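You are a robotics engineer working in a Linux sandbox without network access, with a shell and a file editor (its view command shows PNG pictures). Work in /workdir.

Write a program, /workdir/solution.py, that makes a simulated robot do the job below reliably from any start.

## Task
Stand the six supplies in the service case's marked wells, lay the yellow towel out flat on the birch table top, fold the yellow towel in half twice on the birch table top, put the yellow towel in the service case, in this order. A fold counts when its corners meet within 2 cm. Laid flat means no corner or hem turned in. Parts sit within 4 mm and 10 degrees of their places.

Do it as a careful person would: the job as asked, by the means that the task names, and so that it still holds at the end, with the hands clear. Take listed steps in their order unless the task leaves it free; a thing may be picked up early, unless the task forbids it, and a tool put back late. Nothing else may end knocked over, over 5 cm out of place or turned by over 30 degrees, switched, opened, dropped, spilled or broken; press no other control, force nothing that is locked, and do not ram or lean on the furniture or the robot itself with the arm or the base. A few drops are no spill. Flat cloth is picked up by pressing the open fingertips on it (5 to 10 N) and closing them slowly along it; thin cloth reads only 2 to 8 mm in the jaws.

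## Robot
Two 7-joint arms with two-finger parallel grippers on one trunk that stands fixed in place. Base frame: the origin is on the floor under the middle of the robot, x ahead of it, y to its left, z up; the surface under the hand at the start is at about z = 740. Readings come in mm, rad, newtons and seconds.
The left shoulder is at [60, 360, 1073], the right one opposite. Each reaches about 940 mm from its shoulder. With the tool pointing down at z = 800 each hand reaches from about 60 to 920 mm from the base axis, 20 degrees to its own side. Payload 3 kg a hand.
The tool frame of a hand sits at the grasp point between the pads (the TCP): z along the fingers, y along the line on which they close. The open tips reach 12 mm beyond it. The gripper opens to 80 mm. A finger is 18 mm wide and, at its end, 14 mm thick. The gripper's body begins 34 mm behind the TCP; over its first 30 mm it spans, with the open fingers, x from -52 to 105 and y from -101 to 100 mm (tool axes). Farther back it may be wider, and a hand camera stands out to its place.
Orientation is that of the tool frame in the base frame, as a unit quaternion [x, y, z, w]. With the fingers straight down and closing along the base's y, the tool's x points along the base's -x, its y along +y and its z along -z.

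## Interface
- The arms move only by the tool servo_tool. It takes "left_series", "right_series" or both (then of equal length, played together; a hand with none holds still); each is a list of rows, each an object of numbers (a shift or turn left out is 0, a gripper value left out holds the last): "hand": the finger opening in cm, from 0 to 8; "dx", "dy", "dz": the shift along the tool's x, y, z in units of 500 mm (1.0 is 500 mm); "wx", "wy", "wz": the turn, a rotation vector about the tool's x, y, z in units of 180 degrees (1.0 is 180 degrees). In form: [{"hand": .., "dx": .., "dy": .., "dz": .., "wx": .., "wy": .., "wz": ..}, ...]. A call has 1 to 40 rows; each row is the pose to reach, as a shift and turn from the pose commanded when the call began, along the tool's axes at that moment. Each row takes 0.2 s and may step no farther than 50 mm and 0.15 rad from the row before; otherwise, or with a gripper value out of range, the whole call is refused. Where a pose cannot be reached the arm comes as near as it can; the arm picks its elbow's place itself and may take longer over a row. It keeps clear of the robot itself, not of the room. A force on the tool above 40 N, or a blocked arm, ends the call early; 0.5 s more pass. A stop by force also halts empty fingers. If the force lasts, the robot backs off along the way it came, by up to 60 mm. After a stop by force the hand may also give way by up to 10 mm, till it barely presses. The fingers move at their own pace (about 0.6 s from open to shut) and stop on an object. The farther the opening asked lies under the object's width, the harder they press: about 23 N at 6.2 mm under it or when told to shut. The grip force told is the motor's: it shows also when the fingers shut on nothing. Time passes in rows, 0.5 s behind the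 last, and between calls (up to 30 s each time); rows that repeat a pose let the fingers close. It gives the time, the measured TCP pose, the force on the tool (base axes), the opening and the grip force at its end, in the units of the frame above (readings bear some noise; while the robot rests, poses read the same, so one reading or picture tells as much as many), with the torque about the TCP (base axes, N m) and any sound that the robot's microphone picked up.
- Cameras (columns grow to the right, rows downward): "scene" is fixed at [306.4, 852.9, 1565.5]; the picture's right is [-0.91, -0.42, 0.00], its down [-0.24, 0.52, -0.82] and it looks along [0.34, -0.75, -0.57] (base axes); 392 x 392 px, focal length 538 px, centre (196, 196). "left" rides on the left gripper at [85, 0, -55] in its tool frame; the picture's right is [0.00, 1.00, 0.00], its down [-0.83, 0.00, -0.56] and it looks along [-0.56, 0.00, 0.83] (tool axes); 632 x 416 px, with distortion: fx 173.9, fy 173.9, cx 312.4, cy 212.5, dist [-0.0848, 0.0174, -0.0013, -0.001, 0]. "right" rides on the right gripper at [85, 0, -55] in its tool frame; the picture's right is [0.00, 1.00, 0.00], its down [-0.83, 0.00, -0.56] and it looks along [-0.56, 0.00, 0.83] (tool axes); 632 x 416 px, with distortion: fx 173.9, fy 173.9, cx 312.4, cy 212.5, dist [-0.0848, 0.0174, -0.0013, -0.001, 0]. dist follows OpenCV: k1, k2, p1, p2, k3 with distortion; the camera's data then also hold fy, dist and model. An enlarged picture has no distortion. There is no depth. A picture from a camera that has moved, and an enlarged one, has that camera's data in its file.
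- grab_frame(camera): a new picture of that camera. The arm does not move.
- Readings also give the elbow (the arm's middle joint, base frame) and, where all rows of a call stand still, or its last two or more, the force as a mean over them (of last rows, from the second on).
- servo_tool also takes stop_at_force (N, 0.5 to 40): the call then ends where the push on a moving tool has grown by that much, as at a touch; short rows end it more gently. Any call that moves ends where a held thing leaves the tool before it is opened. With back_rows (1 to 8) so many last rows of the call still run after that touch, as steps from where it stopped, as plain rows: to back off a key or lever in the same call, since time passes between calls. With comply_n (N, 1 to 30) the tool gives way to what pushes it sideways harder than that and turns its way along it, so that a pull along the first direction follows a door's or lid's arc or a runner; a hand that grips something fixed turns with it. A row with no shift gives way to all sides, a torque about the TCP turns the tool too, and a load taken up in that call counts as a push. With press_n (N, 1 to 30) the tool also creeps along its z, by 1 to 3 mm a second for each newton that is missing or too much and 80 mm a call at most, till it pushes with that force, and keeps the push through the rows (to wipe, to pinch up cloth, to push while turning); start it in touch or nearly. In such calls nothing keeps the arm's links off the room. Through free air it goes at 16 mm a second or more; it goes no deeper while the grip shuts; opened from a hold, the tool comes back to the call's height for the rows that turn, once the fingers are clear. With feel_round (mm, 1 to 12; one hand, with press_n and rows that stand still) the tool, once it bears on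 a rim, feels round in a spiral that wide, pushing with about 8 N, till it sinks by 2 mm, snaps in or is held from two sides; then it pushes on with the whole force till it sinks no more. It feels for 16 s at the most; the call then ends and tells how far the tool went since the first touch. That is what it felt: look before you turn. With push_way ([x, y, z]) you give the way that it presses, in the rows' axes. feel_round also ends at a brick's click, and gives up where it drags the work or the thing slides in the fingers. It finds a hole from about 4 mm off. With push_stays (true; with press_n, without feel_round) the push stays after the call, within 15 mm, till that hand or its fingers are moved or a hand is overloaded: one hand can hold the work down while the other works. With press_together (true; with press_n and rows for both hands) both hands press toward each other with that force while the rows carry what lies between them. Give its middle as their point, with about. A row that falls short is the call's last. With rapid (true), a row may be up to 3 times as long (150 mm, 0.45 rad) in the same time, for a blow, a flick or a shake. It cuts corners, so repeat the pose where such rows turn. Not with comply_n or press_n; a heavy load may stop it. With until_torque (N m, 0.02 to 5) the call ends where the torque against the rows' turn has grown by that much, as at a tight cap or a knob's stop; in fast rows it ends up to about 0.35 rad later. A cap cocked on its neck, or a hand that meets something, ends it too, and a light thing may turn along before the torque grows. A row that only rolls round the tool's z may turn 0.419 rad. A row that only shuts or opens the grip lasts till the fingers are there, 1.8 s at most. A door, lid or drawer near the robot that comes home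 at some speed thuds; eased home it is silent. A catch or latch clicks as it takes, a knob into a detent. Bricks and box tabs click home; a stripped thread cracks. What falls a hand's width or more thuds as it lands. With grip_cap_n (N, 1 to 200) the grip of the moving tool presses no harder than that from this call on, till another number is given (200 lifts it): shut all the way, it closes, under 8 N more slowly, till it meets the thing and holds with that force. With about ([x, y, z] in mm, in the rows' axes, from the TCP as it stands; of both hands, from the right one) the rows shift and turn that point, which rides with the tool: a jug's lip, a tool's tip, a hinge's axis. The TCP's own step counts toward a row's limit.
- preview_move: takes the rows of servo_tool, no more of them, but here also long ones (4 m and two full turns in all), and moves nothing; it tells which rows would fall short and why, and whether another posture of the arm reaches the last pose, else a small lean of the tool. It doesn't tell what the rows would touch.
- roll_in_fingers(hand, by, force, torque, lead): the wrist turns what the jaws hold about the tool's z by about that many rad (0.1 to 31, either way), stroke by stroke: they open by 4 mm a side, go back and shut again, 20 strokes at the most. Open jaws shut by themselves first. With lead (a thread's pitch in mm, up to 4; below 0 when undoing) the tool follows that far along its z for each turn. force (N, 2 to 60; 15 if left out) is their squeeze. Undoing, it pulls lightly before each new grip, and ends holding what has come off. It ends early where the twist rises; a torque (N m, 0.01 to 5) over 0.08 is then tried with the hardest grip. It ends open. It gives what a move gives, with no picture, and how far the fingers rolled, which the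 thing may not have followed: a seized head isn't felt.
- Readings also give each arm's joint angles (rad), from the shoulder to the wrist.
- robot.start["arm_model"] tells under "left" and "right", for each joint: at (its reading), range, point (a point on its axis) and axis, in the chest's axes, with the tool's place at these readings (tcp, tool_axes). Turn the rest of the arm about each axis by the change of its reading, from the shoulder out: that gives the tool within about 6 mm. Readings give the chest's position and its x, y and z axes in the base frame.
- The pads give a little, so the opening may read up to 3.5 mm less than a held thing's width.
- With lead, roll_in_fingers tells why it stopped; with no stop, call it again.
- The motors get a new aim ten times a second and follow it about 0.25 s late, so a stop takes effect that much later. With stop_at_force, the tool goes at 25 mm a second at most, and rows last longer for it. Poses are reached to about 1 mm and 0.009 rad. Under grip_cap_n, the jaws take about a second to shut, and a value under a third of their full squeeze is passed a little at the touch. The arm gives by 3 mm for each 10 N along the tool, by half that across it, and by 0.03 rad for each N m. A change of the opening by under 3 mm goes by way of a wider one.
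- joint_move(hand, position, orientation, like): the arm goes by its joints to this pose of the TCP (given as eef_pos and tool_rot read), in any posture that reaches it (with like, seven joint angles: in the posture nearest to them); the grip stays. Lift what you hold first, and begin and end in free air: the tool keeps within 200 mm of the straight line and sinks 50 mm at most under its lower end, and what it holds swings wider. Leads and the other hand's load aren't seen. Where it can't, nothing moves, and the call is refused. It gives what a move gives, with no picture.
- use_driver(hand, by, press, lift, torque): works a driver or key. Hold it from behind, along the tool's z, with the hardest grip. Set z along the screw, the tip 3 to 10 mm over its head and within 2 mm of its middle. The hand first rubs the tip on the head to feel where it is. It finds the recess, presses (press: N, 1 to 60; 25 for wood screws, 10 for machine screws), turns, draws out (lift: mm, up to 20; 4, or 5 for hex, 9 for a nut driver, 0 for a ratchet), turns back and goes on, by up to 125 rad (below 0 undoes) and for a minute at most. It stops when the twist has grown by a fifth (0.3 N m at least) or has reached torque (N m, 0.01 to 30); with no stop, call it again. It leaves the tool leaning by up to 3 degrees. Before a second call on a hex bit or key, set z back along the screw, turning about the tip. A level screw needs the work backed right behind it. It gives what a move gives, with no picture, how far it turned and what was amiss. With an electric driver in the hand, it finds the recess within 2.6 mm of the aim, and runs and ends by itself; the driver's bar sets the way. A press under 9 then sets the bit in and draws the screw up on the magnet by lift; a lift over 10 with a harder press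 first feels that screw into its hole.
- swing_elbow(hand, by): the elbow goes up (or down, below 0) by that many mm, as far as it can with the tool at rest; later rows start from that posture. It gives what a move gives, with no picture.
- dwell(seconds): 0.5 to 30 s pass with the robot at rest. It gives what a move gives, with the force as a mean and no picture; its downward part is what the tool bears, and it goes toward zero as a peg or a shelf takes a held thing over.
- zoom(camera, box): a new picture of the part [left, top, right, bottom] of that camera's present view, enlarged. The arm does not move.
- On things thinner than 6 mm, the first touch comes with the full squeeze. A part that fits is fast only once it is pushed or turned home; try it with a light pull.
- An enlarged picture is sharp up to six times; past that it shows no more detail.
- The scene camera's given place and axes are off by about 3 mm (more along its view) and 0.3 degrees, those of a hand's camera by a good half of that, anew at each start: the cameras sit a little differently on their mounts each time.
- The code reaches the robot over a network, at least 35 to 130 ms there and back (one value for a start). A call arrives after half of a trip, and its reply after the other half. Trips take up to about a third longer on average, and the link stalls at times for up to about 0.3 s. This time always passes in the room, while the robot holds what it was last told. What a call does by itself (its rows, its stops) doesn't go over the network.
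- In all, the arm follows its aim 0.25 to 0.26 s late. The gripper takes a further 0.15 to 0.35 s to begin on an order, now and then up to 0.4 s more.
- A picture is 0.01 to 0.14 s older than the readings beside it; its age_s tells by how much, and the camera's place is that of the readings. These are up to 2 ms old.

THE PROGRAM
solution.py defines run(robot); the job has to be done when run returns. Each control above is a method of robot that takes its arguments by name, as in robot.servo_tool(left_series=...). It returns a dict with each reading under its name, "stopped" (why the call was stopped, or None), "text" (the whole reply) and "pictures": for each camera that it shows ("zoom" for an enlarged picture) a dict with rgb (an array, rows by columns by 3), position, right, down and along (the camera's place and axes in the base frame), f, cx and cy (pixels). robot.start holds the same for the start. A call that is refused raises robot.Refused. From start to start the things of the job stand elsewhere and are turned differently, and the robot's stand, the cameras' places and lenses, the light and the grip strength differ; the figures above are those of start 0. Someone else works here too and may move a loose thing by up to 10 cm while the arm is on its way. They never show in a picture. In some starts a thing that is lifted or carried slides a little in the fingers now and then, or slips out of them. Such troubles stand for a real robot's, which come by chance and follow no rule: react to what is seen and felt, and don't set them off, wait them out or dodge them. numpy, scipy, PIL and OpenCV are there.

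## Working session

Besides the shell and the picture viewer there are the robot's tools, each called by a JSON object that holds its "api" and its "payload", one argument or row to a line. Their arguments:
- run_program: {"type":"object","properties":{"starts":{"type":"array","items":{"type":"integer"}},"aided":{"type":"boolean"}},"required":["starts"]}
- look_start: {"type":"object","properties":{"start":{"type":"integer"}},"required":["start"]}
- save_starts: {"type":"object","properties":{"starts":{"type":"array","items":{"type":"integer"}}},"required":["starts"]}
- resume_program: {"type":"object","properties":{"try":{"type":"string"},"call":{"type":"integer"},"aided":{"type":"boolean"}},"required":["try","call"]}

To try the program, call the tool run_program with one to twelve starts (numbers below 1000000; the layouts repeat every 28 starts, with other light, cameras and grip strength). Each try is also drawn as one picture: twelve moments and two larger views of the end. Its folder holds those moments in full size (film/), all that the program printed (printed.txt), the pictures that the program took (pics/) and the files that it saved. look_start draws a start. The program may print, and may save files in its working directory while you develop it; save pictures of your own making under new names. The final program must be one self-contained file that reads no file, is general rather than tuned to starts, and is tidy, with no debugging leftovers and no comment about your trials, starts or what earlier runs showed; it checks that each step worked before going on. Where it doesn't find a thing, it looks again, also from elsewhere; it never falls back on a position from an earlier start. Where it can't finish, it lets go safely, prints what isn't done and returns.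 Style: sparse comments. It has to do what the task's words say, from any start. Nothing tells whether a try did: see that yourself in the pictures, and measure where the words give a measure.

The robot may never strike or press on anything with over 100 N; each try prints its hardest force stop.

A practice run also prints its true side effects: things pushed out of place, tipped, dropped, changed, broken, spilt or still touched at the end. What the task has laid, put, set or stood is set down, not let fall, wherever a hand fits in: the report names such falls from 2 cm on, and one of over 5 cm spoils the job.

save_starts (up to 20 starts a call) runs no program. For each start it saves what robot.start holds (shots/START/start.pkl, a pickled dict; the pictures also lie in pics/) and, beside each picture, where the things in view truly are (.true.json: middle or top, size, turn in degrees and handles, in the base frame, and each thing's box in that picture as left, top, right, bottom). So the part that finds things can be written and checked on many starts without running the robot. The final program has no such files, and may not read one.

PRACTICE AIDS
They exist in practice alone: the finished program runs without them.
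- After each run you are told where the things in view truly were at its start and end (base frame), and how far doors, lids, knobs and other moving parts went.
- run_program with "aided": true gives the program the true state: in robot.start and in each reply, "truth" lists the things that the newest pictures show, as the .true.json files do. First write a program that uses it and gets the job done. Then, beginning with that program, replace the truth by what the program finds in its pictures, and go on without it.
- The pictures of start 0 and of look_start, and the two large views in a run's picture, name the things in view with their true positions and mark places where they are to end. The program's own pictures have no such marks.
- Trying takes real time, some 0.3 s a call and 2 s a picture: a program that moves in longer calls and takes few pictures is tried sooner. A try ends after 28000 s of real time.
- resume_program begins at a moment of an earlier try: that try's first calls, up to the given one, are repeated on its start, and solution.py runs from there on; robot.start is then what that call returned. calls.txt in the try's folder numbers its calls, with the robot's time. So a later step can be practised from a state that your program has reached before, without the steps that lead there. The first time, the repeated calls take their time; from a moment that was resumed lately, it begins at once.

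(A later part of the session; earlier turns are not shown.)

```bash
cd /workdir && cat src/e_outline.py src/f_towel.py
```

```text
TOWEL = 313.0
Hold = namedtuple("Hold", "tip inward worth")


class Outline:
    """The rim of the largest yellow patch as it lies on the table: counter-clockwise, a point each millimetre."""

    def __init__(self, view, z=TABLE + 2):
        yellow = np.uint8(view.tint[..., 1] - view.tint[..., 0] > 0.55)
        rims = cv2.findContours(yellow, cv2.RETR_EXTERNAL, cv2.CHAIN_APPROX_NONE)[0]
        pixels = max(rims, key=cv2.contourArea, default=np.zeros((1, 1, 2)))[:, 0]
        self.whole = pixels.min() > 0 and (pixels.max(0) + 1 < yellow.shape[::-1]).all()
        rim = view.on_plane(ndimage.gaussian_filter1d(np.float32(pixels), 0.8, 0, mode="wrap"), z)[:, :2]
        run = np.cumsum(norm(rim - np.roll(rim, 1, 0)))
        self.points = np.column_stack([np.interp(np.arange(max(run[-1], 1)), run, c) for c in rim.T])
        self.area = cv2.contourArea(np.float32(self.points))
        self.middle = (self.points.min(0) + self.points.max(0)) / 2
        self.radius = abs(self.points - self.middle).max()

    def bend(self, span):
        """The rim's turn at each point in degrees, between chords of that length."""
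        p = self.points @ [1, 1j]
        return np.degrees(np.angle((np.roll(p, -span) - p) * np.conj(p - np.roll(p, span))))

    def corners(self):
        """Points that jut out; a true corner is sharp and keeps its right angle, where a fold is rounded."""
        fine, middle, wide = (self.bend(span) for span in (4, 12, 35))
        peaks = np.flatnonzero((middle > 20) & (middle == ndimage.maximum_filter1d(middle, 25, mode="wrap")))
        sharp = ndimage.maximum_filter1d(fine, 5, mode="wrap")
        worth = ramp(sharp, 25, 65) * ramp(abs(middle - 90), 50, 15) * ramp(abs(wide - 92), 60, 18)
        along = unit(np.roll(self.points, -35, 0) - np.roll(self.points, 35, 0))
        return [Hold(self.points[k], vec(-along[k, 1], along[k, 0]), worth[k]) for k in peaks]

    def farthest(self, outward):
        reach = self.points @ outward
        return Hold(self.points[reach > reach.max() - 1.5].mean(0) + 0.7 * outward, -outward, 1.0)

    def polygon(self):
        """Indices of the three or four rim points that span the most area, counter-clockwise."""
        marks = np.unique((self.points @ toward(np.arange(0, 360, 15))).argmax(0))
        best = np.array(max(itertools.combinations(marks, min(4, len(marks))),
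                            key=lambda four: cv2.contourArea(np.float32(self.points[list(four)]))))
        sides = unit(np.roll(self.points[best], -1, 0) - self.points[best])
        return best[(sides * np.roll(sides, 1, 0)).sum(1) < 0.85]

    def vertices(self):
        """The polygon's points; their worth tells how well the rim there shows a flat, square corner."""
        marks, near, wide = self.polygon(), ndimage.maximum_filter1d(self.bend(12), 7, mode="wrap"), self.bend(35)
        tips = self.points[marks]
        inward = unit(unit(np.roll(tips, 1, 0) - tips) + unit(np.roll(tips, -1, 0) - tips))
        worth = 1 - np.maximum(abs(near[marks] - 86) / 44, abs(wide[marks] - 88) / 32)
        return [Hold(*parts) for parts in zip(tips, inward, worth)]

    def dents(self):
        """Where a side falls back from the line between its corners."""
        marks = self.polygon()
        for first, last in zip(marks, np.roll(marks, -1)):
            side = np.roll(self.points, -first, 0)[:(last - first) % len(self.points)]
            inward = toward(heading(side[-1] - side[0]) + 90)
            depth = (side - side[0]) @ inward
            if depth.max() > 15:
                yield Hold(side[depth.argmax()], inward, 0.0)


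    def side(self, outward):
        """The middle of the side that faces this way."""
        tips = self.points[self.polygon()]
        along = max(unit(np.roll(tips, -1, 0) - tips), key=lambda a: vec(a[1], -a[0]) @ outward)
        inward = vec(-along[1], along[0])
        band = self.points[self.points @ inward < (self.points @ inward).min() + 35]
        run = band @ along
        half = (run.min() + run.max()) / 2
        return Hold(half * along + (band[abs(run - half) < 30] @ inward).mean() * inward, inward, np.ptp(run))


CLOTH = TABLE + TIP + 1.7
Pinch = namedtuple("Pinch", "place axes opening swing")


def bar(centre, z, half, turn=0.0, tilt=0.0, gap=None, yaws=(90, 90), leans=(0, 0)):
    """Both hands on a line that is turned from the y axis; yaws and leans point their fingers toward each other."""
    swing = Rot.from_rotvec(-np.radians(tilt) * vec(toward(turn + 90), 0)).as_matrix()
    return {h: (vec(centre + SIDE[h] * half * toward(turn + 90), z), swing @ ori(turn - SIDE[h] * yaw, lean), gap)
            for h, yaw, lean in zip(HANDS, yaws, leans)}


class Towel:
    def __init__(self, rig, eyes, case):
        self.rig, self.eyes, self.case = rig, eyes, case
        self.zone = vec(510, case(0, -345)[1])
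        self.where = case(-30, -330)
        self.bench = bench_points(case)
        self.swing = dict.fromkeys(HANDS, 0)
        self.lead, self.tail = None, toward(125)
        self.dice = np.random.default_rng(0)

    def overview(self):
        for spot in [self.where, self.zone] + [self.case(p) for p in ((-230, -100), (0, -60), (120, -330), (-230, 200))]:
            for _ in range(3):
                hand = "left" if spot[1] > 100 else "right"
                eye = vec(max(spot[0], 380), spot[1], TABLE + 400)
                outline = Outline(self.eyes.look_from(hand, eye, 0, vec(spot, TABLE), 280))
                if outline.area < 6000:
                    break
                moved, spot = norm(outline.middle - spot), outline.middle
                if outline.whole and moved + outline.radius < 220:
                    self.where = spot
                    outline = Outline(self.eyes.look(hand, vec(spot, TABLE), outline.radius + 15))
                    note(self.rig, outline)
                    return outline
        raise Failed("the towel was not found")

    def both(self, *poses, **options):
        self.rig.path({h: [pose[h] for pose in poses] for h in HANDS}, **options)
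        return all(norm(self.rig.at(h) - poses[-1][h][0]) < 12 for h in HANDS)

    def grips(self, hand):
        return 0.7 < self.rig.gap(hand) < 25

    def holds(self):
        return all(self.grips(h) for h in HANDS)

    def span(self):
        left, right = self.rig.aim["left"][0], self.rig.aim["right"][0]
        return (left + right)[:2] / 2, norm(left - right) / 2, wrap(heading(left - right) - 90)

    def press(self, hands, force, gap=None, hold=0):
        down = (-UP @ self.rig.aim[hands[0]][1]).tolist()
        options = {"push_way": down} if len(hands) == 1 and down[2] < 0.99 else {}
        return self.rig.go({h: (None, None, gap) for h in hands}, hold=hold, press_n=force, **options)

    def touch(self, hands, force, gap=None):
        return any(not self.press(hands, force, gap, hold=4) for _ in range(3))

    def pinch(self, hand, p, r, opening, force=6):
        rig = self.rig
        rig.path({hand: [(p + 50 * UP, r, opening), (p + 7 * UP, r, opening)]}, step=25)
        if norm(rig.at(hand) - p - 7 * UP) > 8:
            return False
        for _ in range(3):
            if self.touch([hand], force, opening) and not self.press([hand], force, 0):
                log(' pinch', hand, force, angles(r).round(), rig.at(hand).round(), rig.gap(hand))
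                return self.grips(hand)
        return False

    def fits(self, hand, p, r, gap):
        return in_reach(hand, p, r) and in_reach(hand, p + 110 * UP, r) and clearance(p, r, gap, self.bench) > 3

    def hover(self, hand, p, r, gap):
        """Goes to a pose over the towel, staying low if the hand is there already."""
        low = self.case.local(self.rig.at(hand))[1] < -150
        self.rig.travel(hand, p, r, gap, height=CLOTH + (100 if low or stretch(hand, vec(p[:2], CRUISE), r) > 707 else 200))

    def corner_pose(self, hand, hold):
        """Where and how a hand can pinch behind a corner, and how far it is swung from the corner's line; or None."""
        options = itertools.product((36, 46, 58), (0, 22, -22, 45, -45), (0, 10, -10, 19, -20, -30))
        for depth, swing, lean in sorted(options, key=lambda o: 4 * o[0] + abs(o[1]) + abs(o[2])):
            line = heading(hold.inward)
            p = vec(hold.tip + depth * hold.inward - 17 * np.sin(np.radians(2 * swing)) * toward(line + 90), CLOTH + abs(lean) / 9)
            if self.fits(hand, p, ori(line + swing, lean), 56):
                return Pinch(p, ori(line + swing, lean), 56, swing)
        return None

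    def hem_pose(self, hand, hold, along, outline):
        """At a square corner, a pinch whose ridge runs along the hem leaves the towel its full width."""
        across = toward(heading(along) + 90)
        across = across * np.sign(across @ hold.inward)
        run, depth = ((outline.points - hold.tip) @ np.c_[along, across]).T
        rim = [run[abs(depth - d) < 4].min(initial=99) for d in (10, 39, 68)]
        for lean in (0, 10, 19, -12) if max(rim) < 32 else ():
            p = vec(hold.tip + 39 * across + max(rim[0] + 14, rim[1] + 12, rim[2] + 4) * along, CLOTH + abs(lean) / 9)
            if self.fits(hand, p, ori(heading(along), lean), 48):
                return Pinch(p, ori(heading(along), lean), 48, None)
        return None

    def take(self, hand, hold, outline, along=None):
        """Looks at a corner again from close by and pinches it."""
        def plan():
            return along is not None and self.hem_pose(hand, hold, along, outline) or self.corner_pose(hand, hold)

        pose = plan()
        for force in (3.5, 7):
            self.hover(hand, pose.place + 110 * UP, pose.axes, 80)
            outline = Outline(self.eyes.look(hand, vec(hold.tip, TABLE), 125))
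            outline.points = outline.points[norm(outline.points - hold.tip) < 95]
            if len(outline.points) < 60:
                break
            hold = outline.farthest(-hold.inward)
            log('  seen', hold.tip.round(), off(self.rig, hold.tip))
            pose = plan()
            if not pose:
                break
            self.swing[hand] = pose.swing
            if self.pinch(hand, *pose[:3], force):
                return True
        return False

    def release(self, opening):
        """Opens the hands, but only low over the table."""
        rig = self.rig
        aloft = [h for h in HANDS if self.grips(h) and rig.at(h)[2] > CLOTH + 45]
        if aloft:
            inward = vec(self.case(-235, 0)[0] - np.mean([rig.at(h)[0] for h in aloft]), 0, 0)
            spots = {h: rig.aim[h][0] + inward for h in aloft}
            rig.path({h: [(p, ori(angles(rig.aim[h][1])[0], 7), None), (vec(p[:2], CLOTH + 20), None, None)]
                      for h, p in spots.items()}, step=20)
        low = [h for h in HANDS if rig.at(h)[2] < CLOTH + 100]
        if low:
            rig.go({h: (None, None, max(opening, rig.gap(h))) for h in low}, hold=1)
            rig.go({h: (rig.aim[h][0] + 50 * UP, None, None) for h in low}, step=20)

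    def take_heap(self, outline):
        """One hand hangs the towel out by a corner and trails it; its far end is a corner too, for the other hand."""
        rig = self.rig
        options = [(2 * c.worth + c.tip @ self.tail / 80 + self.dice.normal(0, 0.1), (hand, c))
                   for hand in HANDS for c in outline.corners() if self.corner_pose(hand, c)]
        if not options:
            return None
        first, hold = first_choice(options)[1]
        second, side, x = OTHER[first], SIDE[first], self.case(-205, 0)[0]
        rig.park(second)
        if not self.take(first, hold, outline):
            return None
        r = ori(self.swing[first] / 2 - 80 * side, 15)
        rig.move(first, vec(rig.at(first)[:2], CLOTH + 110), step=20)
        rig.path({first: rig.arc(first, vec(x, -190 * side, CLOTH + 420), r, height=0)}, step=25, hold=5)
        rig.move(first, vec(x, 240 * side, CLOTH + 15), r, step=25)
        spot = vec(x, -110 * side)
        outline = Outline(self.eyes.look_from(second, vec(x, -190 * side, TABLE + 380), 0, vec(spot, TABLE), 200, alone=False))
        note(rig, outline)
        self.where, self.tail, self.lead = vec(x, 80 * side), vec(0, -side), None
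        tip = outline.farthest(self.tail).tip
        hold = Hold(tip, unit(outline.points[norm(outline.points - tip) < 55].mean(0) - tip), 1.0)
        ready = tip[1] * side < -40 and self.grips(first) and self.corner_pose(second, hold)
        return -1 if ready and self.take(second, hold, outline) else None

    def take_hem(self, outline):
        """Takes the ends of the side that is most like a whole hem; corners that have trailed are the surest."""
        corners, options = outline.vertices(), []
        for a, b in zip(corners, corners[1:] + corners[:1]):
            trust = sum(0.8 if self.lead and abs(c.tip[0] - self.lead) > 140 else 0.4 for c in (a, b))
            for way, holds in ((-1, {"left": a, "right": b}), (1, {"left": b, "right": a})):
                turn, length = wrap(heading(holds["left"].tip - holds["right"].tip) - 90), norm(a.tip - b.tip)
                if -108 < turn < 50 and 215 < length < 350 and all(self.corner_pose(h, holds[h]) for h in HANDS):
                    doubt = abs(length - TOWEL) / (25 if trust > 1.5 else 70)
                    options.append((trust - doubt + self.dice.normal(0, 0.05), (holds, way, turn)))
        if not options:
            return self.take_heap(outline)
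        holds, way, turn = first_choice(options)[1]
        log(' hem', way, round(turn), round(norm(holds['left'].tip - holds['right'].tip)), [(round(float(o[0]), 1), round(o[1][2])) for o in options])
        order = HANDS if turn > 15 else HANDS[::-1]
        self.rig.park(order[1])
        return way if all(self.take(h, holds[h], outline, toward(turn - 90 * SIDE[h])) for h in order) else None

    def lay(self, way):
        """Lifts the towel, draws the held hem taut and trails it toward the robot (-1) or in over the table's edge (1)."""
        rig, top, home = self.rig, CLOTH + 320, vec(410, self.zone[1])
        centre, half, turn = self.span()
        half = np.clip(half - 15, 88, 130)
        rig.go({h: (vec(rig.at(h)[:2], CLOTH + 70), None, None) for h in HANDS}, step=20)
        self.both(*[bar(centre + t * (home - centre), CLOTH + 70 + 250 * t ** 1.5, half, (1 - t) * turn) for t in (0.3, 0.6, 1)],
                  step=30, hold=3)
        self.both(bar(home, top, 155), step=1.5, stop_at_force=3)
        half = max(self.span()[1] - 2, 88)
        log(' taut', round(2 * half + 4), rig.gap('left'), rig.gap('right'), self.swing.values())
        if not self.holds():
            return
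        gathered = [h for h in HANDS if self.swing[h] is not None]
        yaws = [90 + ramp(half, 95, 125) * np.clip(40 * way - SIDE[h] * self.swing[h], -55, 55) if h in gathered else 90 for h in HANDS]

        def pose(x, z, tilt):
            return bar(vec(x, home[1]), z, half, 0, tilt, yaws=yaws)

        def farthest(limit, z, tilt):
            return next((x for x in range(limit, 400, -10) if all(in_reach(h, *p[:2]) for h, p in pose(x, z, tilt).items())), 400)

        if way < 0:
            end = 375
            course = [(farthest(780, top, 35), top, 35)]
        else:
            edge, end = self.case(-375, 0)[0], farthest(650, CLOTH, 0)
            course = [(edge - 32, top, -35), (edge - 32, top - 130, -35), (edge + 130, top - 150, -25)]
        self.both(pose(*course[0]), step=20, hold=4)
        if not self.both(*[pose(*c) for c in course[1:]], pose(end - 30 * way, CLOTH + 40, -7 * way), step=18, hold=2):
            return
        # Backing down lets the strip beyond the ridge trail outward; the leading fingers then pull out the slack.
        self.both(pose(end - 38 * way, CLOTH + 22, -7 * way), pose(end - 58 * way, CLOTH + 4, -7 * way), step=6)
        self.touch(HANDS, 3)
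        rig.path({h: [(rig.aim[h][0] + 0.06 * gap * UP, None, gap) for gap in range(10, 59, 8)] for h in HANDS}, hold=2)
        spots = {h: rig.aim[h][0] + [58 * way, SIDE[h] * (15 if h in gathered else 5), 0] for h in HANDS}
        for _ in range(3):
            if not rig.go({h: (vec(p[:2], rig.aim[h][0][2]), None, None) for h, p in spots.items()}, step=6, press_n=3):
                break
        self.lead, self.where = end, vec(end - 110 * way, home[1])

    def smooth(self, tip, inward):
        """One fingertip pins the cloth while the other sweeps outward from it, which turns out a curled corner or hem."""
        rig, pin = self.rig, tip + 70 * inward
        for span, lean, hand, flip in itertools.product((80, 68, 56), (0, -15, 15, -28), HANDS[::-1], (1, -1)):
            r = ori(heading(inward) - 90 * flip, lean, -1.2 * flip)
            stroke = [(vec(pin - (gap / 2 + 7) * inward, CLOTH + abs(lean) / 9), r, gap) for gap in range(8, span + 1, 6)]
            if all(self.fits(hand, *pose) for pose in (stroke[0], stroke[-1])):
                rig.park(OTHER[hand])
                self.hover(hand, stroke[0][0] + 25 * UP, r, 8)
                rig.move(hand, stroke[0][0] + 3 * UP, r, step=12)
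                self.press([hand], 5, hold=3)
                sunk = (rig.aim[hand][0] - stroke[0][0])[2]
                rig.play({hand: [(p + (sunk + 0.008 * gap) * UP, r, gap) for p, r, gap in stroke + stroke[-1:] * 2]})
                log('  smooth', hand, lean, span, off(rig, tip), round(sunk, 1), rig.force(hand), rig.last[hand + '_moment'])
                rig.shift(hand, 30 * UP, step=15)
                return

    def spread(self):
        smoothed = 0
        for _ in range(ROUNDS):
            outline = self.overview()
            share, corners = outline.area / TOWEL ** 2, outline.vertices()
            faults = [c for c in corners if c.worth < 0.5] + list(outline.dents())
            log('  worth', [(off(self.rig, c.tip), round(float(c.worth), 1)) for c in corners], len(faults))
            if share > 0.945 and not faults:
                return outline
            if share > 0.89 and faults and smoothed < 2:
                for tip, inward, _ in faults:
                    for fan in (0,) if smoothed == 0 else (20, -20):
                        self.smooth(tip + 70 * (inward - toward(heading(inward) + fan)), toward(heading(inward) + fan))
                smoothed += 1
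                continue
            smoothed = 0
            way = self.take_heap(outline) if share < (0.34 if self.lead else 0.45) else self.take_hem(outline)
            if way:
                self.lay(way)
            self.release(62)
        self.overview()
```

```bash
cd /workdir && cat src/g_fold.py src/dbg.py src/cal.py src/e10.py src/e11.py src/e12.py src/e16.py; cat ts.sh zl.sh sl.sh tl.sh
```

```text
class Folder(Towel):
    def straddle(self, poses):
        """Brings the open hands down to their poses, one after the other."""
        for hand in HANDS[::-1]:
            p, r, gap = poses[hand]
            if norm(self.rig.at(hand) - p) > 70:
                self.hover(hand, p + 60 * UP + 25 * r[:, 0], r, gap)
                self.rig.move(hand, p + 45 * UP, r, gap)
            self.rig.move(hand, p, r, gap, step=20)

    def comb(self, end, lean):
        """Lifts the ridge and draws the hanging halves in over the table's edge, so that their hems trail."""
        centre, half, turn = self.span()
        edge, y = self.case(-375, 0)[0], min(self.case(0, 10)[1], 0)

        def pose(x, z, tilt=0):
            return bar(vec(edge + x, y), CLOTH + z, half, 0, tilt, leans=(lean, lean))

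        log(' grip', [self.rig.gap(h) for h in HANDS]); rel(self.rig)
        self.both(bar(centre, CLOTH + 190, half, turn, leans=(lean, lean)), step=20)
        self.both(bar(vec(edge + 150, centre[1]), CLOTH + 190, half, leans=(lean, lean)), pose(150, 190), pose(-36, 180, -28),
                  step=25, hold=5); rel(self.rig, ' hang')
        if not self.both(pose(-36, 76, -28), pose(74, 36, -15), pose(end, 6), step=12):
            raise Failed('out of reach')
        rel(self.rig, ' land')
        self.where = vec(edge + end - 55, y)
        return pose(end, 6)

    def halve(self, outline):
        sides = {h: outline.side(vec(0, SIDE[h])) for h in HANDS}
        self.straddle({h: (vec(s.tip + 16 * s.inward, CLOTH + 6), ori(heading(s.inward)), 48) for h, s in sides.items()})
        for _ in range(3):
            self.press(HANDS, 6, 48, hold=5)
            if not self.press(HANDS, 6, 0):
                break
        rest = self.comb(195, 0)
        self.both(*[{h: (p + by, r, 30) for h, (p, r, _) in rest.items()} for by in ((0, 0, 0), (0, 0, 0), (42, 0, 3), (42, 0, 60))], step=10)
        return True

    def quarter(self, outline):
        """Pinches up the spine, where the layers are one, and nips the ridge along to the hems."""
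        rig, spine, hems = self.rig, outline.side(vec(1, 0)).tip, outline.side(vec(-1, 0)).tip
        line, width = heading(spine - hems), norm(spine - hems)
        r = ori(line)
        nips = [vec(spine - inset * toward(line), CLOTH + 2.5) for inset in np.linspace(9, width - 12, 6)]
        rig.park("left")
        self.hover("right", nips[0] + 50 * UP, r, 48)
        if not self.pinch("right", nips[0], r, 48):
            return False
        rig.path({"right": [(p, r, gap) for a, b in zip(nips, nips[1:])
                            for p, gap in ((a + 3 * UP, 44), (a + 3 * UP, 44), (b + 3 * UP, 44), (b, 44), (b, 44), (b, 10), (b, 10), (b, 10), (b, 10))]}, step=15)
        self.straddle(bar((spine + hems) / 2 + 2 * toward(line), CLOTH + 3, max(width / 2 - 10, 66), line - 90, gap=40, leans=(7, 7)))
        rig.go({h: (None, None, 0) for h in HANDS})
        self.comb(170, 7)
        self.release(24)
        return True

    def trail(self, wall, run, floor):
        """Lifts the folded towel and draws it over a wall of the case, toward the robot, till it lies."""
        centre, half, turn = self.span()

        def pose(x, z, tilt):
            return bar(self.case(wall + x, -46), CLOTH + z, half, 0, tilt, leans=(9, 13))

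        log(' grip', [self.rig.gap(h) for h in HANDS]); rel(self.rig)
        self.both(bar(centre, CLOTH + 215, half, turn, leans=(9, 13)), step=20)
        self.both(pose(-200 - wall, 215, 10), pose(35, 215, 30), step=20, hold=5); rel(self.rig, ' hang')
        self.both(pose(35, 160, 30), pose(-10, 125, 30), pose(-80, 70, 25), pose(run + 22, floor - TABLE + 25, 15),
                  pose(run, floor - TABLE + 7, 12), step=12); rel(self.rig, ' land'); self.rig.robot.zoom(camera='right', box=[102, 100, 522, 380])
        self.release(20)
        self.where = self.case(wall + run + 50, -46)

    def pack(self, outline):
        """The near fingers push the last fold upright; held by that, the towel is trailed into the bay."""
        spine = outline.side(vec(-1, 0))

        def roll(inset, z, tilt, gap):
            z += TABLE + TIP + 2 + (gap / 2 + 14) * np.sin(np.radians(tilt))
            return bar(spine.tip + (inset + gap / 2) * spine.inward, z, 66, heading(spine.inward), tilt, gap, leans=(7, 7))

        self.straddle(roll(-7, 0, 10, 70))
        self.both(*[roll(inset, z, 10, 70) for inset, z in ((4, 0), (9, 8), (16, 18), (28, 22))], roll(40, 18, 5, 60), step=4); self.rig.robot.zoom(camera='right', box=[222, 215, 402, 335])
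        self.both(*[roll(42, 16, 0, gap) for gap in range(50, -1, -5)], step=4, hold=3); self.rig.robot.zoom(camera='right', box=[222, 215, 402, 335])
        self.trail(100, -162, FLOOR)
        return True


import time, pickle
_log = open('log.txt', 'w')
def log(*a): print(*a, file=_log, flush=True)
def thing(rep, name):
    for t in rep.get('truth', []):
        if t['name'] == name: return t
def brief(g, h):
    r = g.last
    return f"t={r['time_s']} p={r[h+'_eef_pos']} F={g.force(h)} gap={r[h+'_finger_gap']} gf={r[h+'_grasp_force']} {(r['stopped'] or '')[:90]}"
def tws(g):
    t = thing(g.last, 'yellow towel')
    return t and f"own={[[int(a) for a in k] for k in t['own_corners']]} open={t['lies_open']} top={t['top_z']} " + str({k: v for k, v in t.items() if k not in ('name', 'centre', 'corners', 'own_corners', 'lies_open', 'top_z')} or '')
def own(g): return np.array(thing(g.last, 'yellow towel')['own_corners'])
class Spy:
    def __init__(s, robot):
        s._r = robot; s.start = robot.start; s.Refused = robot.Refused; s.n = 0; s.zooms = 0; s.all = {t['name']: t for t in robot.start.get('truth') or [] if 'centre' in t}; s.truth = robot.start.get('truth')
    def true(s, sup):
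        return s.all.get({'air duster': 'air duster can', 'screen cleaner': 'screen cleaner bottle', 'swab tube': 'foam swab tube', 'thermal paste': 'thermal paste jar', 'fan oil': 'fan oil bottle', 'solder tube': 'solder coil tube'}[sup.name])
    def err(s, sup, p):
        t = s.true(sup)
        return None if t is None or p is None else (p[:2] - t['centre'][:2]).round(1).tolist()
    def __getattr__(s, name):
        f = getattr(s._r, name)
        def call(**kw):
            try: rep = f(**kw)
            except s._r.Refused as e:
                log('   REFUSED', name, e); raise
            s.n += 1; s.zooms += name == 'zoom'
            s.truth = rep.get('truth') or s.truth
            for t in rep.get('truth') or []:
                if 'centre' in t: s.all[t['name']] = t
            if name not in ('zoom', 'grab_frame', 'preview_move'):
                extra = [l for l in rep['text'].split('\n') if l and not l.startswith(('left_', 'right_', 'chest', 'time_s', 'left joints', 'right joints', 'stops so far'))]
                if extra: log(f'   [{s.n}]', ' | '.join(extra)[:330])
            return rep
        return call
def proj(c, P):
    Q = (np.atleast_2d(P) - c['position']) @ np.array([c['right'], c['down'], c['along']]).T
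    x, y = Q[:, 0] / Q[:, 2], Q[:, 1] / Q[:, 2]
    return np.c_[x * c['f'] + c['cx'], y * c['f'] + c['cy']]
def peek(g, h, P, yaw=0, pitch=0, dist=170, half=45):
    R = ori(yaw, pitch)
    p = vec(P) - dist * R @ [-0.563, 0, 0.826] - R @ [85, 0, -55]
    g.move(h, p, R, 80)
    g.robot.zoom(camera=h, box=[int(312 - 1.5 * half), 212 - half, int(312 + 1.5 * half), 212 + half])
def inhand(g, h, s):
    t = g.robot.true(s); p, r = g.pose(h); d = vec(t['centre']) - p; y = angles(r)[0]
    log('    inhand', round(d[:2] @ toward(y), 1), round(d[:2] @ toward(y + 90), 1), round(d[2], 1), 'tilt', t['tilt'], 'gap', g.gap(h))
def towel_truth(g): return g.robot.all['yellow towel']
def own(g): return np.array(towel_truth(g)['own_corners'])
def off(g, p):
    d = norm(own(g)[:, :2] - p[:2]); return f'c{d.argmin()}:{d.min():.0f}'
def tws(g):
    t = towel_truth(g)
    return f"own={[[int(a) for a in k] for k in t['own_corners']]} open={t['lies_open']} top={t['top_z']} ".replace(', ', ',') + str({k: v for k, v in t.items() if k not in ('name', 'centre', 'corners', 'own_corners', 'lies_open', 'top_z', 'box')} or '')
_notes = []
def note(g, o):
    _notes.append((g.robot.zooms, o.points, towel_truth(g))); pickle.dump(_notes, open('notes.pkl', 'wb'))
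    log(f'view[{g.robot.n}] t={g.last["time_s"]} area={o.area / TOWEL ** 2:.3f}', tws(g))
def begin(robot):
    robot = Spy(robot)
    g = Rig(robot); e = Eyes(g)
    g.path({h: g.arc(h, vec(350, 200 * SIDE[h], 850), ori(0, -10), 80) + [(vec(350, 200 * SIDE[h], 850), None, None)] for h in HANDS})
    for h in HANDS: e.calibrate(h)
    return robot, g, e
def case_truth(robot):
    t = [t for t in robot.start['truth'] if t['name'] == 'service case']
    return next((u['centre'] for u in t if 'centre' in u), None) or vec(t[0]['top'])[:2] + [0, 43]
def guarded(f, *a):
    import traceback
    try: return f(*a)
    except Exception: log(traceback.format_exc()[-500:])
def rel(g, tag=''):
    l, r = g.at('left'), g.at('right'); m = (l + r) / 2; u = unit(vec((l - r)[:2], 0)); K = own(g)
    Q = (K - m) @ np.array([np.cross(u, UP), u, UP]).T
    log('   rel' + tag, str(Q.round().astype(int).tolist()).replace(' ', ''), pairs(g))
def pairs(g):
    K = own(g); return 'pairs=' + str([int(round(norm(K[a] - K[b]))) for a, b in ((0, 1), (2, 3), (1, 2), (0, 3), (0, 2), (1, 3))]).replace(' ', '')
def resume(robot):
    robot = Spy(robot); pics = {}
    for c in ('left', 'right', 'scene'):
        rep = robot.grab_frame(camera=c); pics.update(rep['pictures'])
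    robot.start = dict(robot.dwell(seconds=0.5), pictures=pics, truth=rep['truth'])
    g = Rig(robot); e = Eyes(g)
    key = round(pics['left']['f'], 1), round(pics['left']['cx'], 1)
    if key in CAL:
        for h, v in zip(HANDS, CAL[key]): e.offset[h], e.cast[h] = vec(v[:3]), vec(v[3:])
    else: log('no calibration', key)
    return robot, g, e, Frame(case_truth(robot), 0)
CAL = {(173.9, 312.4): [[0.43, 1.54, 0.32, -0.02, -0.04], [-1.45, 0.34, 1.69, 0.07, 0.0]]}
def run(robot):
    robot = Spy(robot)
    g = Rig(robot); e = Eyes(g)
    g.path({h: g.arc(h, vec(350, 200 * SIDE[h], 850), ori(0, -10), 80) + [(vec(350, 200 * SIDE[h], 850), None, None)] for h in HANDS})
    for h in HANDS: e.calibrate(h)
    Supplies(g, e).stow()
ROUNDS = 5
def run(robot):
    robot, g, e = begin(robot)
    T = Towel(g, e, Frame(case_truth(robot), 0))
    guarded(T.spread)
def run(robot):
    robot, g, e, case = resume(robot)
    T = Folder(g, e, case)
    def go():
        T.where = vec(towel_truth(g)['centre'][:2])
        o = T.overview()
        if o.area > 0.7 * TOWEL ** 2:
            T.halve(o)
            o = T.overview(); log(pairs(g))
        if o.area > 0.37 * TOWEL ** 2:
            T.quarter(o)
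            o = T.overview(); log(pairs(g))
        T.pack(o)
        o = T.overview(); log(pairs(g))
    guarded(go)
def run(robot):
    robot, g, e, case = resume(robot)
    T = Folder(g, e, case)
    def z(): robot.zoom(camera='right', box=[222, 205, 402, 325])
    def go():
        T.where = vec(towel_truth(g)['centre'][:2])
        o = T.overview(); log(pairs(g))
        spine = o.side(vec(1, 0))
        def roll(inset, z, tilt, gap):
            inset, z = vec(inset, z) + gap / 2 * toward(tilt) + TIP * toward(tilt + 90)
            return bar(spine.tip + inset * spine.inward, TABLE + z, 66, heading(-spine.inward), -tilt, gap, leans=(9, 13))
        T.straddle(roll(-6, 4.5, 8, 80)); z(); log(robot.n)
        T.both(roll(5, 4.5, 8, 80), roll(9, 14, 10, 80), roll(14, 25, 15, 80), step=4); z()
        T.both(roll(22, 34, 20, 80), roll(30, 38, 20, 80), step=4); z(); log(tws(g))
        T.both(*[roll(34, 38, 20, gap) for gap in range(75, -1, -5)], step=4, hold=3); z()
        log(' grip', [g.gap(h) for h in HANDS]); rel(g); log(tws(g))
        T.both(roll(46, 42, 0, 0), step=4)
        for h in HANDS[::-1]:
            g.path({h: [roll(48 - gap / 2, zz, 0, gap)[h] for zz, gap in [(42, 24)] * 3 + [(22, 24)] + [(22, 4)] * 3]}, step=4)
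            g.move(h, gap=0)
            z(); log(' grip', [g.gap(h) for h in HANDS])
        if T.holds():
            T.trail(100, -162, FLOOR)
            o = T.overview(); log(pairs(g))
    guarded(go)
cd /workdir; C=${C:-5} X='pinch\|seen\|smooth\|worth' W=${W:-100} sh tl.sh | sed 's/ own=.*//; s/dict_values//; s/stopped in row.*limit at/F/; s/ (the readings.*//; s/view//; s/ t=[0-9.]* area=/ /; s/\[(.*//; s/None/H/g' | tr '\n' ' ' | sed 's/== runs\//\n/g; s/  */ /g'
# log of the last run + montage of its last $1 zoom pictures
cd /workdir; date; d=runs/$(ls runs | tail -1); grep -v "calib\|changed by as much" $d/log.txt | sed 's/hand out of reach, approached as far as the arm can//' | cut -c1-${W:-170}
[ -n "$1" ] && python3 mont.py v/a.png ${2:-3} ${3:-400} ${4:-264} $(ls $d/pics/*_zoom.png | tail -$1)
# compact supplies log
for d in "$@"; do echo; echo "== $d"; grep -v "mark\|see .* False\|calib\|changed by as much as was asked;" $d/log.txt | cut -c1-${W:-130} | awk '{k=($1=="inhand"||$1=="hover"||$1=="ring"||$1=="shut"||$1=="down"); printf "%s%s", (k?" |":"\n"), ($1=="inhand"? $2" "$3" "$4" t"$6 : $1=="shut"? "": $1=="down"? "dn "$2$3$4$5$6 : $0)}'; done
# towel log of the last batch + montage of overviews
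cd /workdir; date; n=${N:-$(ls runs | tail -1 | cut -c1-3)}
for d in runs/${n}_*; do echo "== $d"; grep -v "calib\|changed by as much${X:+\\|$X}" $d/log.txt | cut -c1-${W:-170}; done
python3 - $n ${C:-4} <<'PY'
import sys,glob,pickle,cv2,numpy as np,lp,mont
rows=[];C=int(sys.argv[2])
for d in sorted(glob.glob(f'runs/{sys.argv[1]}_*')):
    try: notes=pickle.load(open(d+'/notes.pkl','rb'))
    except Exception: continue
    row=[]; pics=sorted(glob.glob(d+'/pics/*_zoom.png'))
    for n,pts,t in notes[-C:]:
        f=pics[(sum(' zoom' in l for l in open(d+'/calls.txt').readlines()[:n]) if sys.argv[1]=='042' else n)-1]
        try: c=lp.load(f)
        except Exception: continue
        im=c['rgb'][...,::-1].copy()
        for i,k in enumerate(lp.project(c,t['own_corners'])): cv2.circle(im,tuple(int(a) for a in k),9,(255,0,0),1); cv2.putText(im,str(i),(int(k[0])+8,int(k[1])),0,.6,(255,0,0),1)
        im=im[:,90:542].copy(); cv2.putText(im,f'{d[9:]} {n}',(3,16),0,.6,(0,90,0),2); row.append(im)
    rows+=row+[np.zeros((9,9,3),np.uint8)]*(C-len(row))
R=len(rows)//C
mont.mont([rows[r*C+c] for c in range(C) for r in range(R)] if R>C else rows,'v/a.png',max(R,C),250,230)
PY
```

```bash
cd /workdir && for s in 0 1 7; do echo == $s; grep -v "calib\|changed by as much" runs/074_start$s/log.txt | cut -c1-150 | sed 's/hand out of reach, approached as far as the arm can//'; done; N=074 C=6 sh tl.sh > /dev/null
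```

```text
== 0
view[7] t=12.5 area=0.194 own=[[778,-180,751],[730,-235,741],[642,-309,751],[615,-114,741]] open=0.19 top=813.0 
  worth [('c2:3', 0.0), ('c1:47', -1.1), ('c0:2', -0.5), ('c3:22', 0.6)] 4
  seen [ 598. -118.] c3:17
 pinch left 3.5 [-52.  -0.   0.] [ 619. -146.  755.] 2.6
view[19] t=44.2 area=0.433 own=[[423,-6,745],[352,-87,753],[457,142,742],[488,255,748]] open=0.41 top=792.0 
  seen [368. -89.] c1:16
 pinch right 3.5 [84. -0.  0.] [371. -54. 754.] 2.7
 taut 310 2.6 2.7 dict_values([0, 0])
view[40] t=103.2 area=0.400 own=[[580,-217,741],[403,-394,756],[487,-184,741],[354,-65,741]] open=0.4 top=782.0 
  worth [('c1:8', 0.5), ('c1:45', -0.2), ('c0:2', 0.9), ('c3:26', 0.5)] 3
 hem -1 13 343 [(0.1, -35), (0.3, 13)]
  seen [ 410. -405.] c1:13
 pinch right 3.5 [103.  -0.   0.] [ 442. -375.  754.] 3.3
  seen [341. -69.] c3:13
 pinch left 3.5 [-54.  -0.   0.] [362. -98. 754.] 2.8
 taut 310 2.4 3.3 dict_values([0, None])
view[66] t=169.3 area=0.378 own=[[584,-294,741],[360,-420,743],[521,-255,741],[437,-75,741]] open=0.38 top=792.0 
  worth [('c1:5', 0.8), ('c1:52', -0.5), ('c0:2', 0.9), ('c3:6', 0.3)] 2
 hem 1 35 264 [(-0.1, -50), (0.5, 35)]
  seen [436. -76.] c3:2
   [73] stopped in row 1 (left hand): the force on the tool passed its limit at 40 N (the readings are from after the stop); the commanded pose is now
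   [75] stopped in row 1 (left hand): the force on the tool passed its limit at 40 N (the readings are from after the stop); the commanded pose is now
   [77] stopped in row 1 (left hand): the force on the tool passed its limit at 40 N (the readings are from after the stop); the commanded pose is now
  seen [440. -87.] c3:4
   [82] stopped in row 1 (left hand): the force on the tool passed its limit at 40 N (the readings are from after the stop); the commanded pose is now
   [84] stopped in row 1 (left hand): the force on the tool passed its limit at 40 N (the readings are from after the stop); the commanded pose is now
   [86] stopped in row 1 (left hand): the force on the tool passed its limit at 40 N (the readings are from after the stop); the commanded pose is now
view[92] t=214.6 area=0.363 own=[[584,-294,741],[362,-417,742],[521,-255,741],[430,-94,743]] open=0.37 top=791.0 
  worth [('c1:52', -0.4), ('c0:2', 0.9), ('c3:5', -0.3), ('c1:4', 0.9)] 3
 hem -1 -11 335 [(-0.1, -50), (0.4, 36), (0.5, -11)]
  seen [ 365. -421.] c1:5
 pinch right 3.5 [79. -0.  0.] [ 408. -408.  755.] 3.8
  seen [439. -97.] c3:10
 pinch left 3.5 [-78.  -0.   0.] [ 447. -132.  754.] 6.1
 taut 310 5.3 3.4 dict_values([0, None])
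view[120] t=289.3 area=0.369 own=[[522,-209,741],[334,-434,750],[472,-197,741],[386,-60,741]] open=0.38 top=780.0 
  worth [('c1:5', 0.6), ('c0:3', 0.9), ('c3:15', 0.1), ('c3:76', 0.3)] 3
 hem 1 -39 292 [(0.9, -39), (0.9, -2)]
  seen [ 346. -438.] c1:13
 pinch right 3.5 [ 69. -10.   0.] [ 358. -405.  755.] 2.7
   [126] left : row 24 (row 24: the arm would meet the other arm; short by 12.0 mm and 0.035 rad)
   REFUSED joint_move it found no way there; nothing moved
   [127] left : row 2 (row 2: the arm would meet the other arm; short by 20.0 mm and 0.0 rad)
  seen [ 519. -217.] c0:1
   [129] left : row 1 (row 1: the arm would meet the other arm; short by 22.0 mm and 0.0 rad)
   [130] left : row 2 (row 2: the arm would meet the other arm; short by 18.0 mm and 0.0 rad)
   REFUSED joint_move it found no way there; nothing moved
   [131] left : row 1 (row 1: the arm would meet the other arm; short by 26.0 mm and 0.0 rad)
  seen [ 519. -217.] c0:1
   [133] left : row 1 (row 1: the arm would meet the other arm; short by 22.0 mm and 0.0 rad)
view[140] t=329.5 area=0.364 own=[[520,-216,741],[342,-433,742],[471,-200,741],[387,-60,741]] open=0.37 top=779.0 
== 1
view[7] t=11.4 area=0.220 own=[[678,-277,741],[652,-369,741],[542,-382,756],[547,-207,741]] open=0.22 top=816.0 
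  worth [('c2:25', 0.4), ('c1:19', -0.6), ('c0:6', 0.5), ('c3:34', -0.1)] 5
  seen [ 549. -214.] c3:7
 pinch left 3.5 [-84.  -0.   0.] [ 554. -250.  754.] 2.9
view[19] t=43.8 area=0.278 own=[[451,139,741],[391,-66,775],[484,41,741],[444,260,746]] open=0.28 top=792.0 
  seen [387. -83.] c1:17
 pinch right 3.5 [78. -0.  0.] [394. -47. 754.] 3.7
 taut 310 2.9 3.6 dict_values([0, 0])
view[41] t=98.7 area=0.569 own=[[539,-428,741],[403,-617,741],[629,-404,741],[439,-207,741]] open=0.57 top=771.0 
  worth [('c1:24', -0.6), ('c2:2', 0.9), ('c3:16', -0.7), ('c1:58', -0.2)] 3
 hem 1 47 277 [(0.7, 47)]
  seen [ 433. -209.] c3:7
 pinch left 3.5 [-43.  -0.   0.] [ 427. -254.  756.] 3.6
  seen [ 630. -408.] c2:1
 pinch right 3.5 [137.  -0.   0.] [ 591. -425.  754.] 2.7
   [56] left : row 2 (row 2: the arm would meet the other arm; short by 10.0 mm and 0.07 rad)
 taut 261 3.6 2.6 dict_values([None, None])
view[72] t=201.3 area=0.625 own=[[322,-406,741],[253,-530,741],[519,-543,741],[543,-264,742]] open=0.62 top=770.0 
  worth [('c1:3', 0.7), ('c2:2', 0.8), ('c3:2', 1.0), ('c0:98', 0.4)] 2
 hem 1 -5 279 [(0.3, -5)]
  seen [ 518. -543.] c2:1
 pinch right 3.5 [85. -0.  0.] [ 480. -525.  755.] 2.9
  seen [ 541. -262.] c3:3
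 pinch left 3.5 [-95.  -0.   0.] [ 497. -283.  756.] 3.4
 taut 262 3.5 2.9 dict_values([None, None])
view[98] t=279.9 area=0.620 own=[[352,-412,741],[277,-529,741],[500,-550,741],[562,-246,741]] open=0.62 top=765.0 
  worth [('c1:3', 0.7), ('c2:6', 0.5), ('c3:1', 0.9), ('c0:105', 0.6)] 1
 hem -1 -74 282 [(0.7, -11), (0.8, -74)]
  seen [ 294. -331.] c0:99
 pinch right 3.5 [-61. -20.  -0.] [ 331. -344.  758.] 3.0
  seen [ 560. -247.] c3:2
   [107] left : row 4 (row 4: the arm would meet the other arm; short by 22.0 mm and 0.0 rad)
  seen [ 560. -247.] c3:2
   [110] left : row 3 (row 3: the arm would meet the other arm; short by 12.0 mm and 0.0 rad)
view[117] t=319.8 area=0.628 own=[[344,-412,741],[276,-527,741],[500,-550,741],[562,-246,741]] open=0.63 top=768.0 
  worth [('c1:3', 0.7), ('c2:2', 0.7), ('c3:2', 0.9), ('c0:99', 0.4)] 1
 hem -1 -73 284 [(0.7, -11), (0.9, -73)]
  seen [ 292. -334.] c0:94
 pinch right 3.5 [-60. -20.   0.] [ 335. -352.  757.] 3.5
  seen [ 555. -246.] c3:2
   [126] left : row 5 (row 5: the arm would meet the other arm; short by 22.0 mm and 0.0 rad)
  seen [ 554. -246.] c3:2
   [129] left : row 4 (row 4: the arm would meet the other arm; short by 11.0 mm and 0.0 rad)
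view[136] t=359.8 area=0.628 own=[[347,-408,742],[276,-519,741],[498,-550,741],[556,-245,741]] open=0.62 top=769.0 
== 7
view[7] t=11.2 area=0.214 own=[[705,-386,749],[642,-420,741],[539,-433,741],[595,-234,751]] open=0.21 top=810.0 
  worth [('c2:49', -0.2), ('c0:1', 0.2), ('c3:7', -0.0), ('c2:55', -1.0)] 5
  seen [ 593. -240.] c3:7
 pinch right 3.5 [-91.  -0.   0.] [ 592. -277.  754.] 3.1
view[17] t=41.1 area=0.507 own=[[447,-2,754],[463,108,753],[408,-103,741],[418,-273,779]] open=0.45 top=795.0 
  seen [462. 112.] c1:4
 pinch left 3.5 [-90.  -0.   0.] [461.  74. 754.] 2.5
 taut 310 2.4 3.1 dict_values([0, 0])
view[40] t=103.2 area=0.439 own=[[451,-407,741],[356,-223,767],[537,-402,741],[492,-593,741]] open=0.44 top=780.0 
  worth [('c0:134', -0.1), ('c3:3', 0.7), ('c2:3', 0.9), ('c1:20', -0.2)] 4
 hem 1 46 272 [(0.6, 46), (0.4, 3)]
  seen [ 361. -223.] c1:5
 pinch left 3.5 [-44.  -0.   0.] [ 344. -262.  755.] 2.9
  seen [ 537. -403.] c2:1
 pinch right 3.5 [136.  -0.   0.] [ 501. -421.  756.] 0.2
  seen [ 542. -379.] c2:1
 pinch right 7 [136.  -0.   0.] [ 509. -400.  755.] 0.0
   [60] left : row 1 (row 1: the arm would meet the other arm; short by 38.0 mm and 0.0 rad)
   REFUSED joint_move it found no way there; nothing moved
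view[64] t=152.2 area=0.474 own=[[441,-415,741],[362,-210,753],[544,-389,741],[530,-568,741]] open=0.48 top=769.0 
  worth [('c0:111', -0.6), ('c3:3', 0.7), ('c2:2', 1.0), ('c1:14', 0.3)] 4
 hem 1 46 266 [(0.5, 46), (0.4, 2)]
  seen [ 360. -214.] c1:4
 pinch left 3.5 [-44.  -0.   0.] [ 344. -251.  755.] 2.9
  seen [ 544. -389.] c2:0
 pinch right 3.5 [136.  -0.   0.] [ 509. -410.  755.] 0.2
  seen [ 553. -366.] c2:1
 pinch right 7 [136.  -0.   0.] [ 519. -389.  755.] 0.0
   [84] left : row 1 (row 1: the arm would meet the other arm; short by 6.0 mm and 0.0 rad)
view[88] t=200.6 area=0.483 own=[[438,-416,742],[371,-201,749],[553,-374,741],[552,-549,741]] open=0.48 top=770.0 
  worth [('c0:105', 0.1), ('c3:3', 0.7), ('c2:2', 0.8), ('c1:14', 0.2)] 4
 hem -1 1 293 [(0.4, 47), (0.5, 1)]
  seen [ 363. -483.] c0:100
 pinch right 3.5 [91. -0.  0.] [ 401. -480.  755.] 0.2
  seen [ 383. -493.] c0:104
 pinch right 7 [37. -0.  0.] [ 414. -472.  754.] 3.0
  seen [ 342. -224.] c1:9
 pinch left 3.5 [-66.  -0.   0.] [ 359. -258.  755.] 8.6
   [106] left : row 8 (row 8: the arm would meet the other arm; short by 3.0 mm and 0.017 rad)
 taut 245 7.4 3.0 dict_values([0, 0])
view[121] t=286.4 area=0.577 own=[[382,-507,749],[390,-273,757],[609,-354,741],[452,-481,741]] open=0.57 top=786.0 
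  worth [('c0:71', -0.4), ('c3:90', -0.1), ('c2:1', 0.9), ('c1:6', 0.7)] 2
 hem -1 -12 293 [(0.6, -12)]
  seen [ 341. -561.] c0:68
 pinch right 3.5 [78. -0.  0.] [ 387. -541.  756.] 3.9
  seen [ 385. -278.] c1:6
 pinch left 3.5 [-102.   -0.    0.] [ 419. -300.  754.] 3.6
 taut 269 3.6 3.9 dict_values([None, None])
view[150] t=358.1 area=0.505 own=[[367,-550,741],[318,-258,751],[474,-252,741],[428,-481,741]] open=0.51 top=775.0 
```

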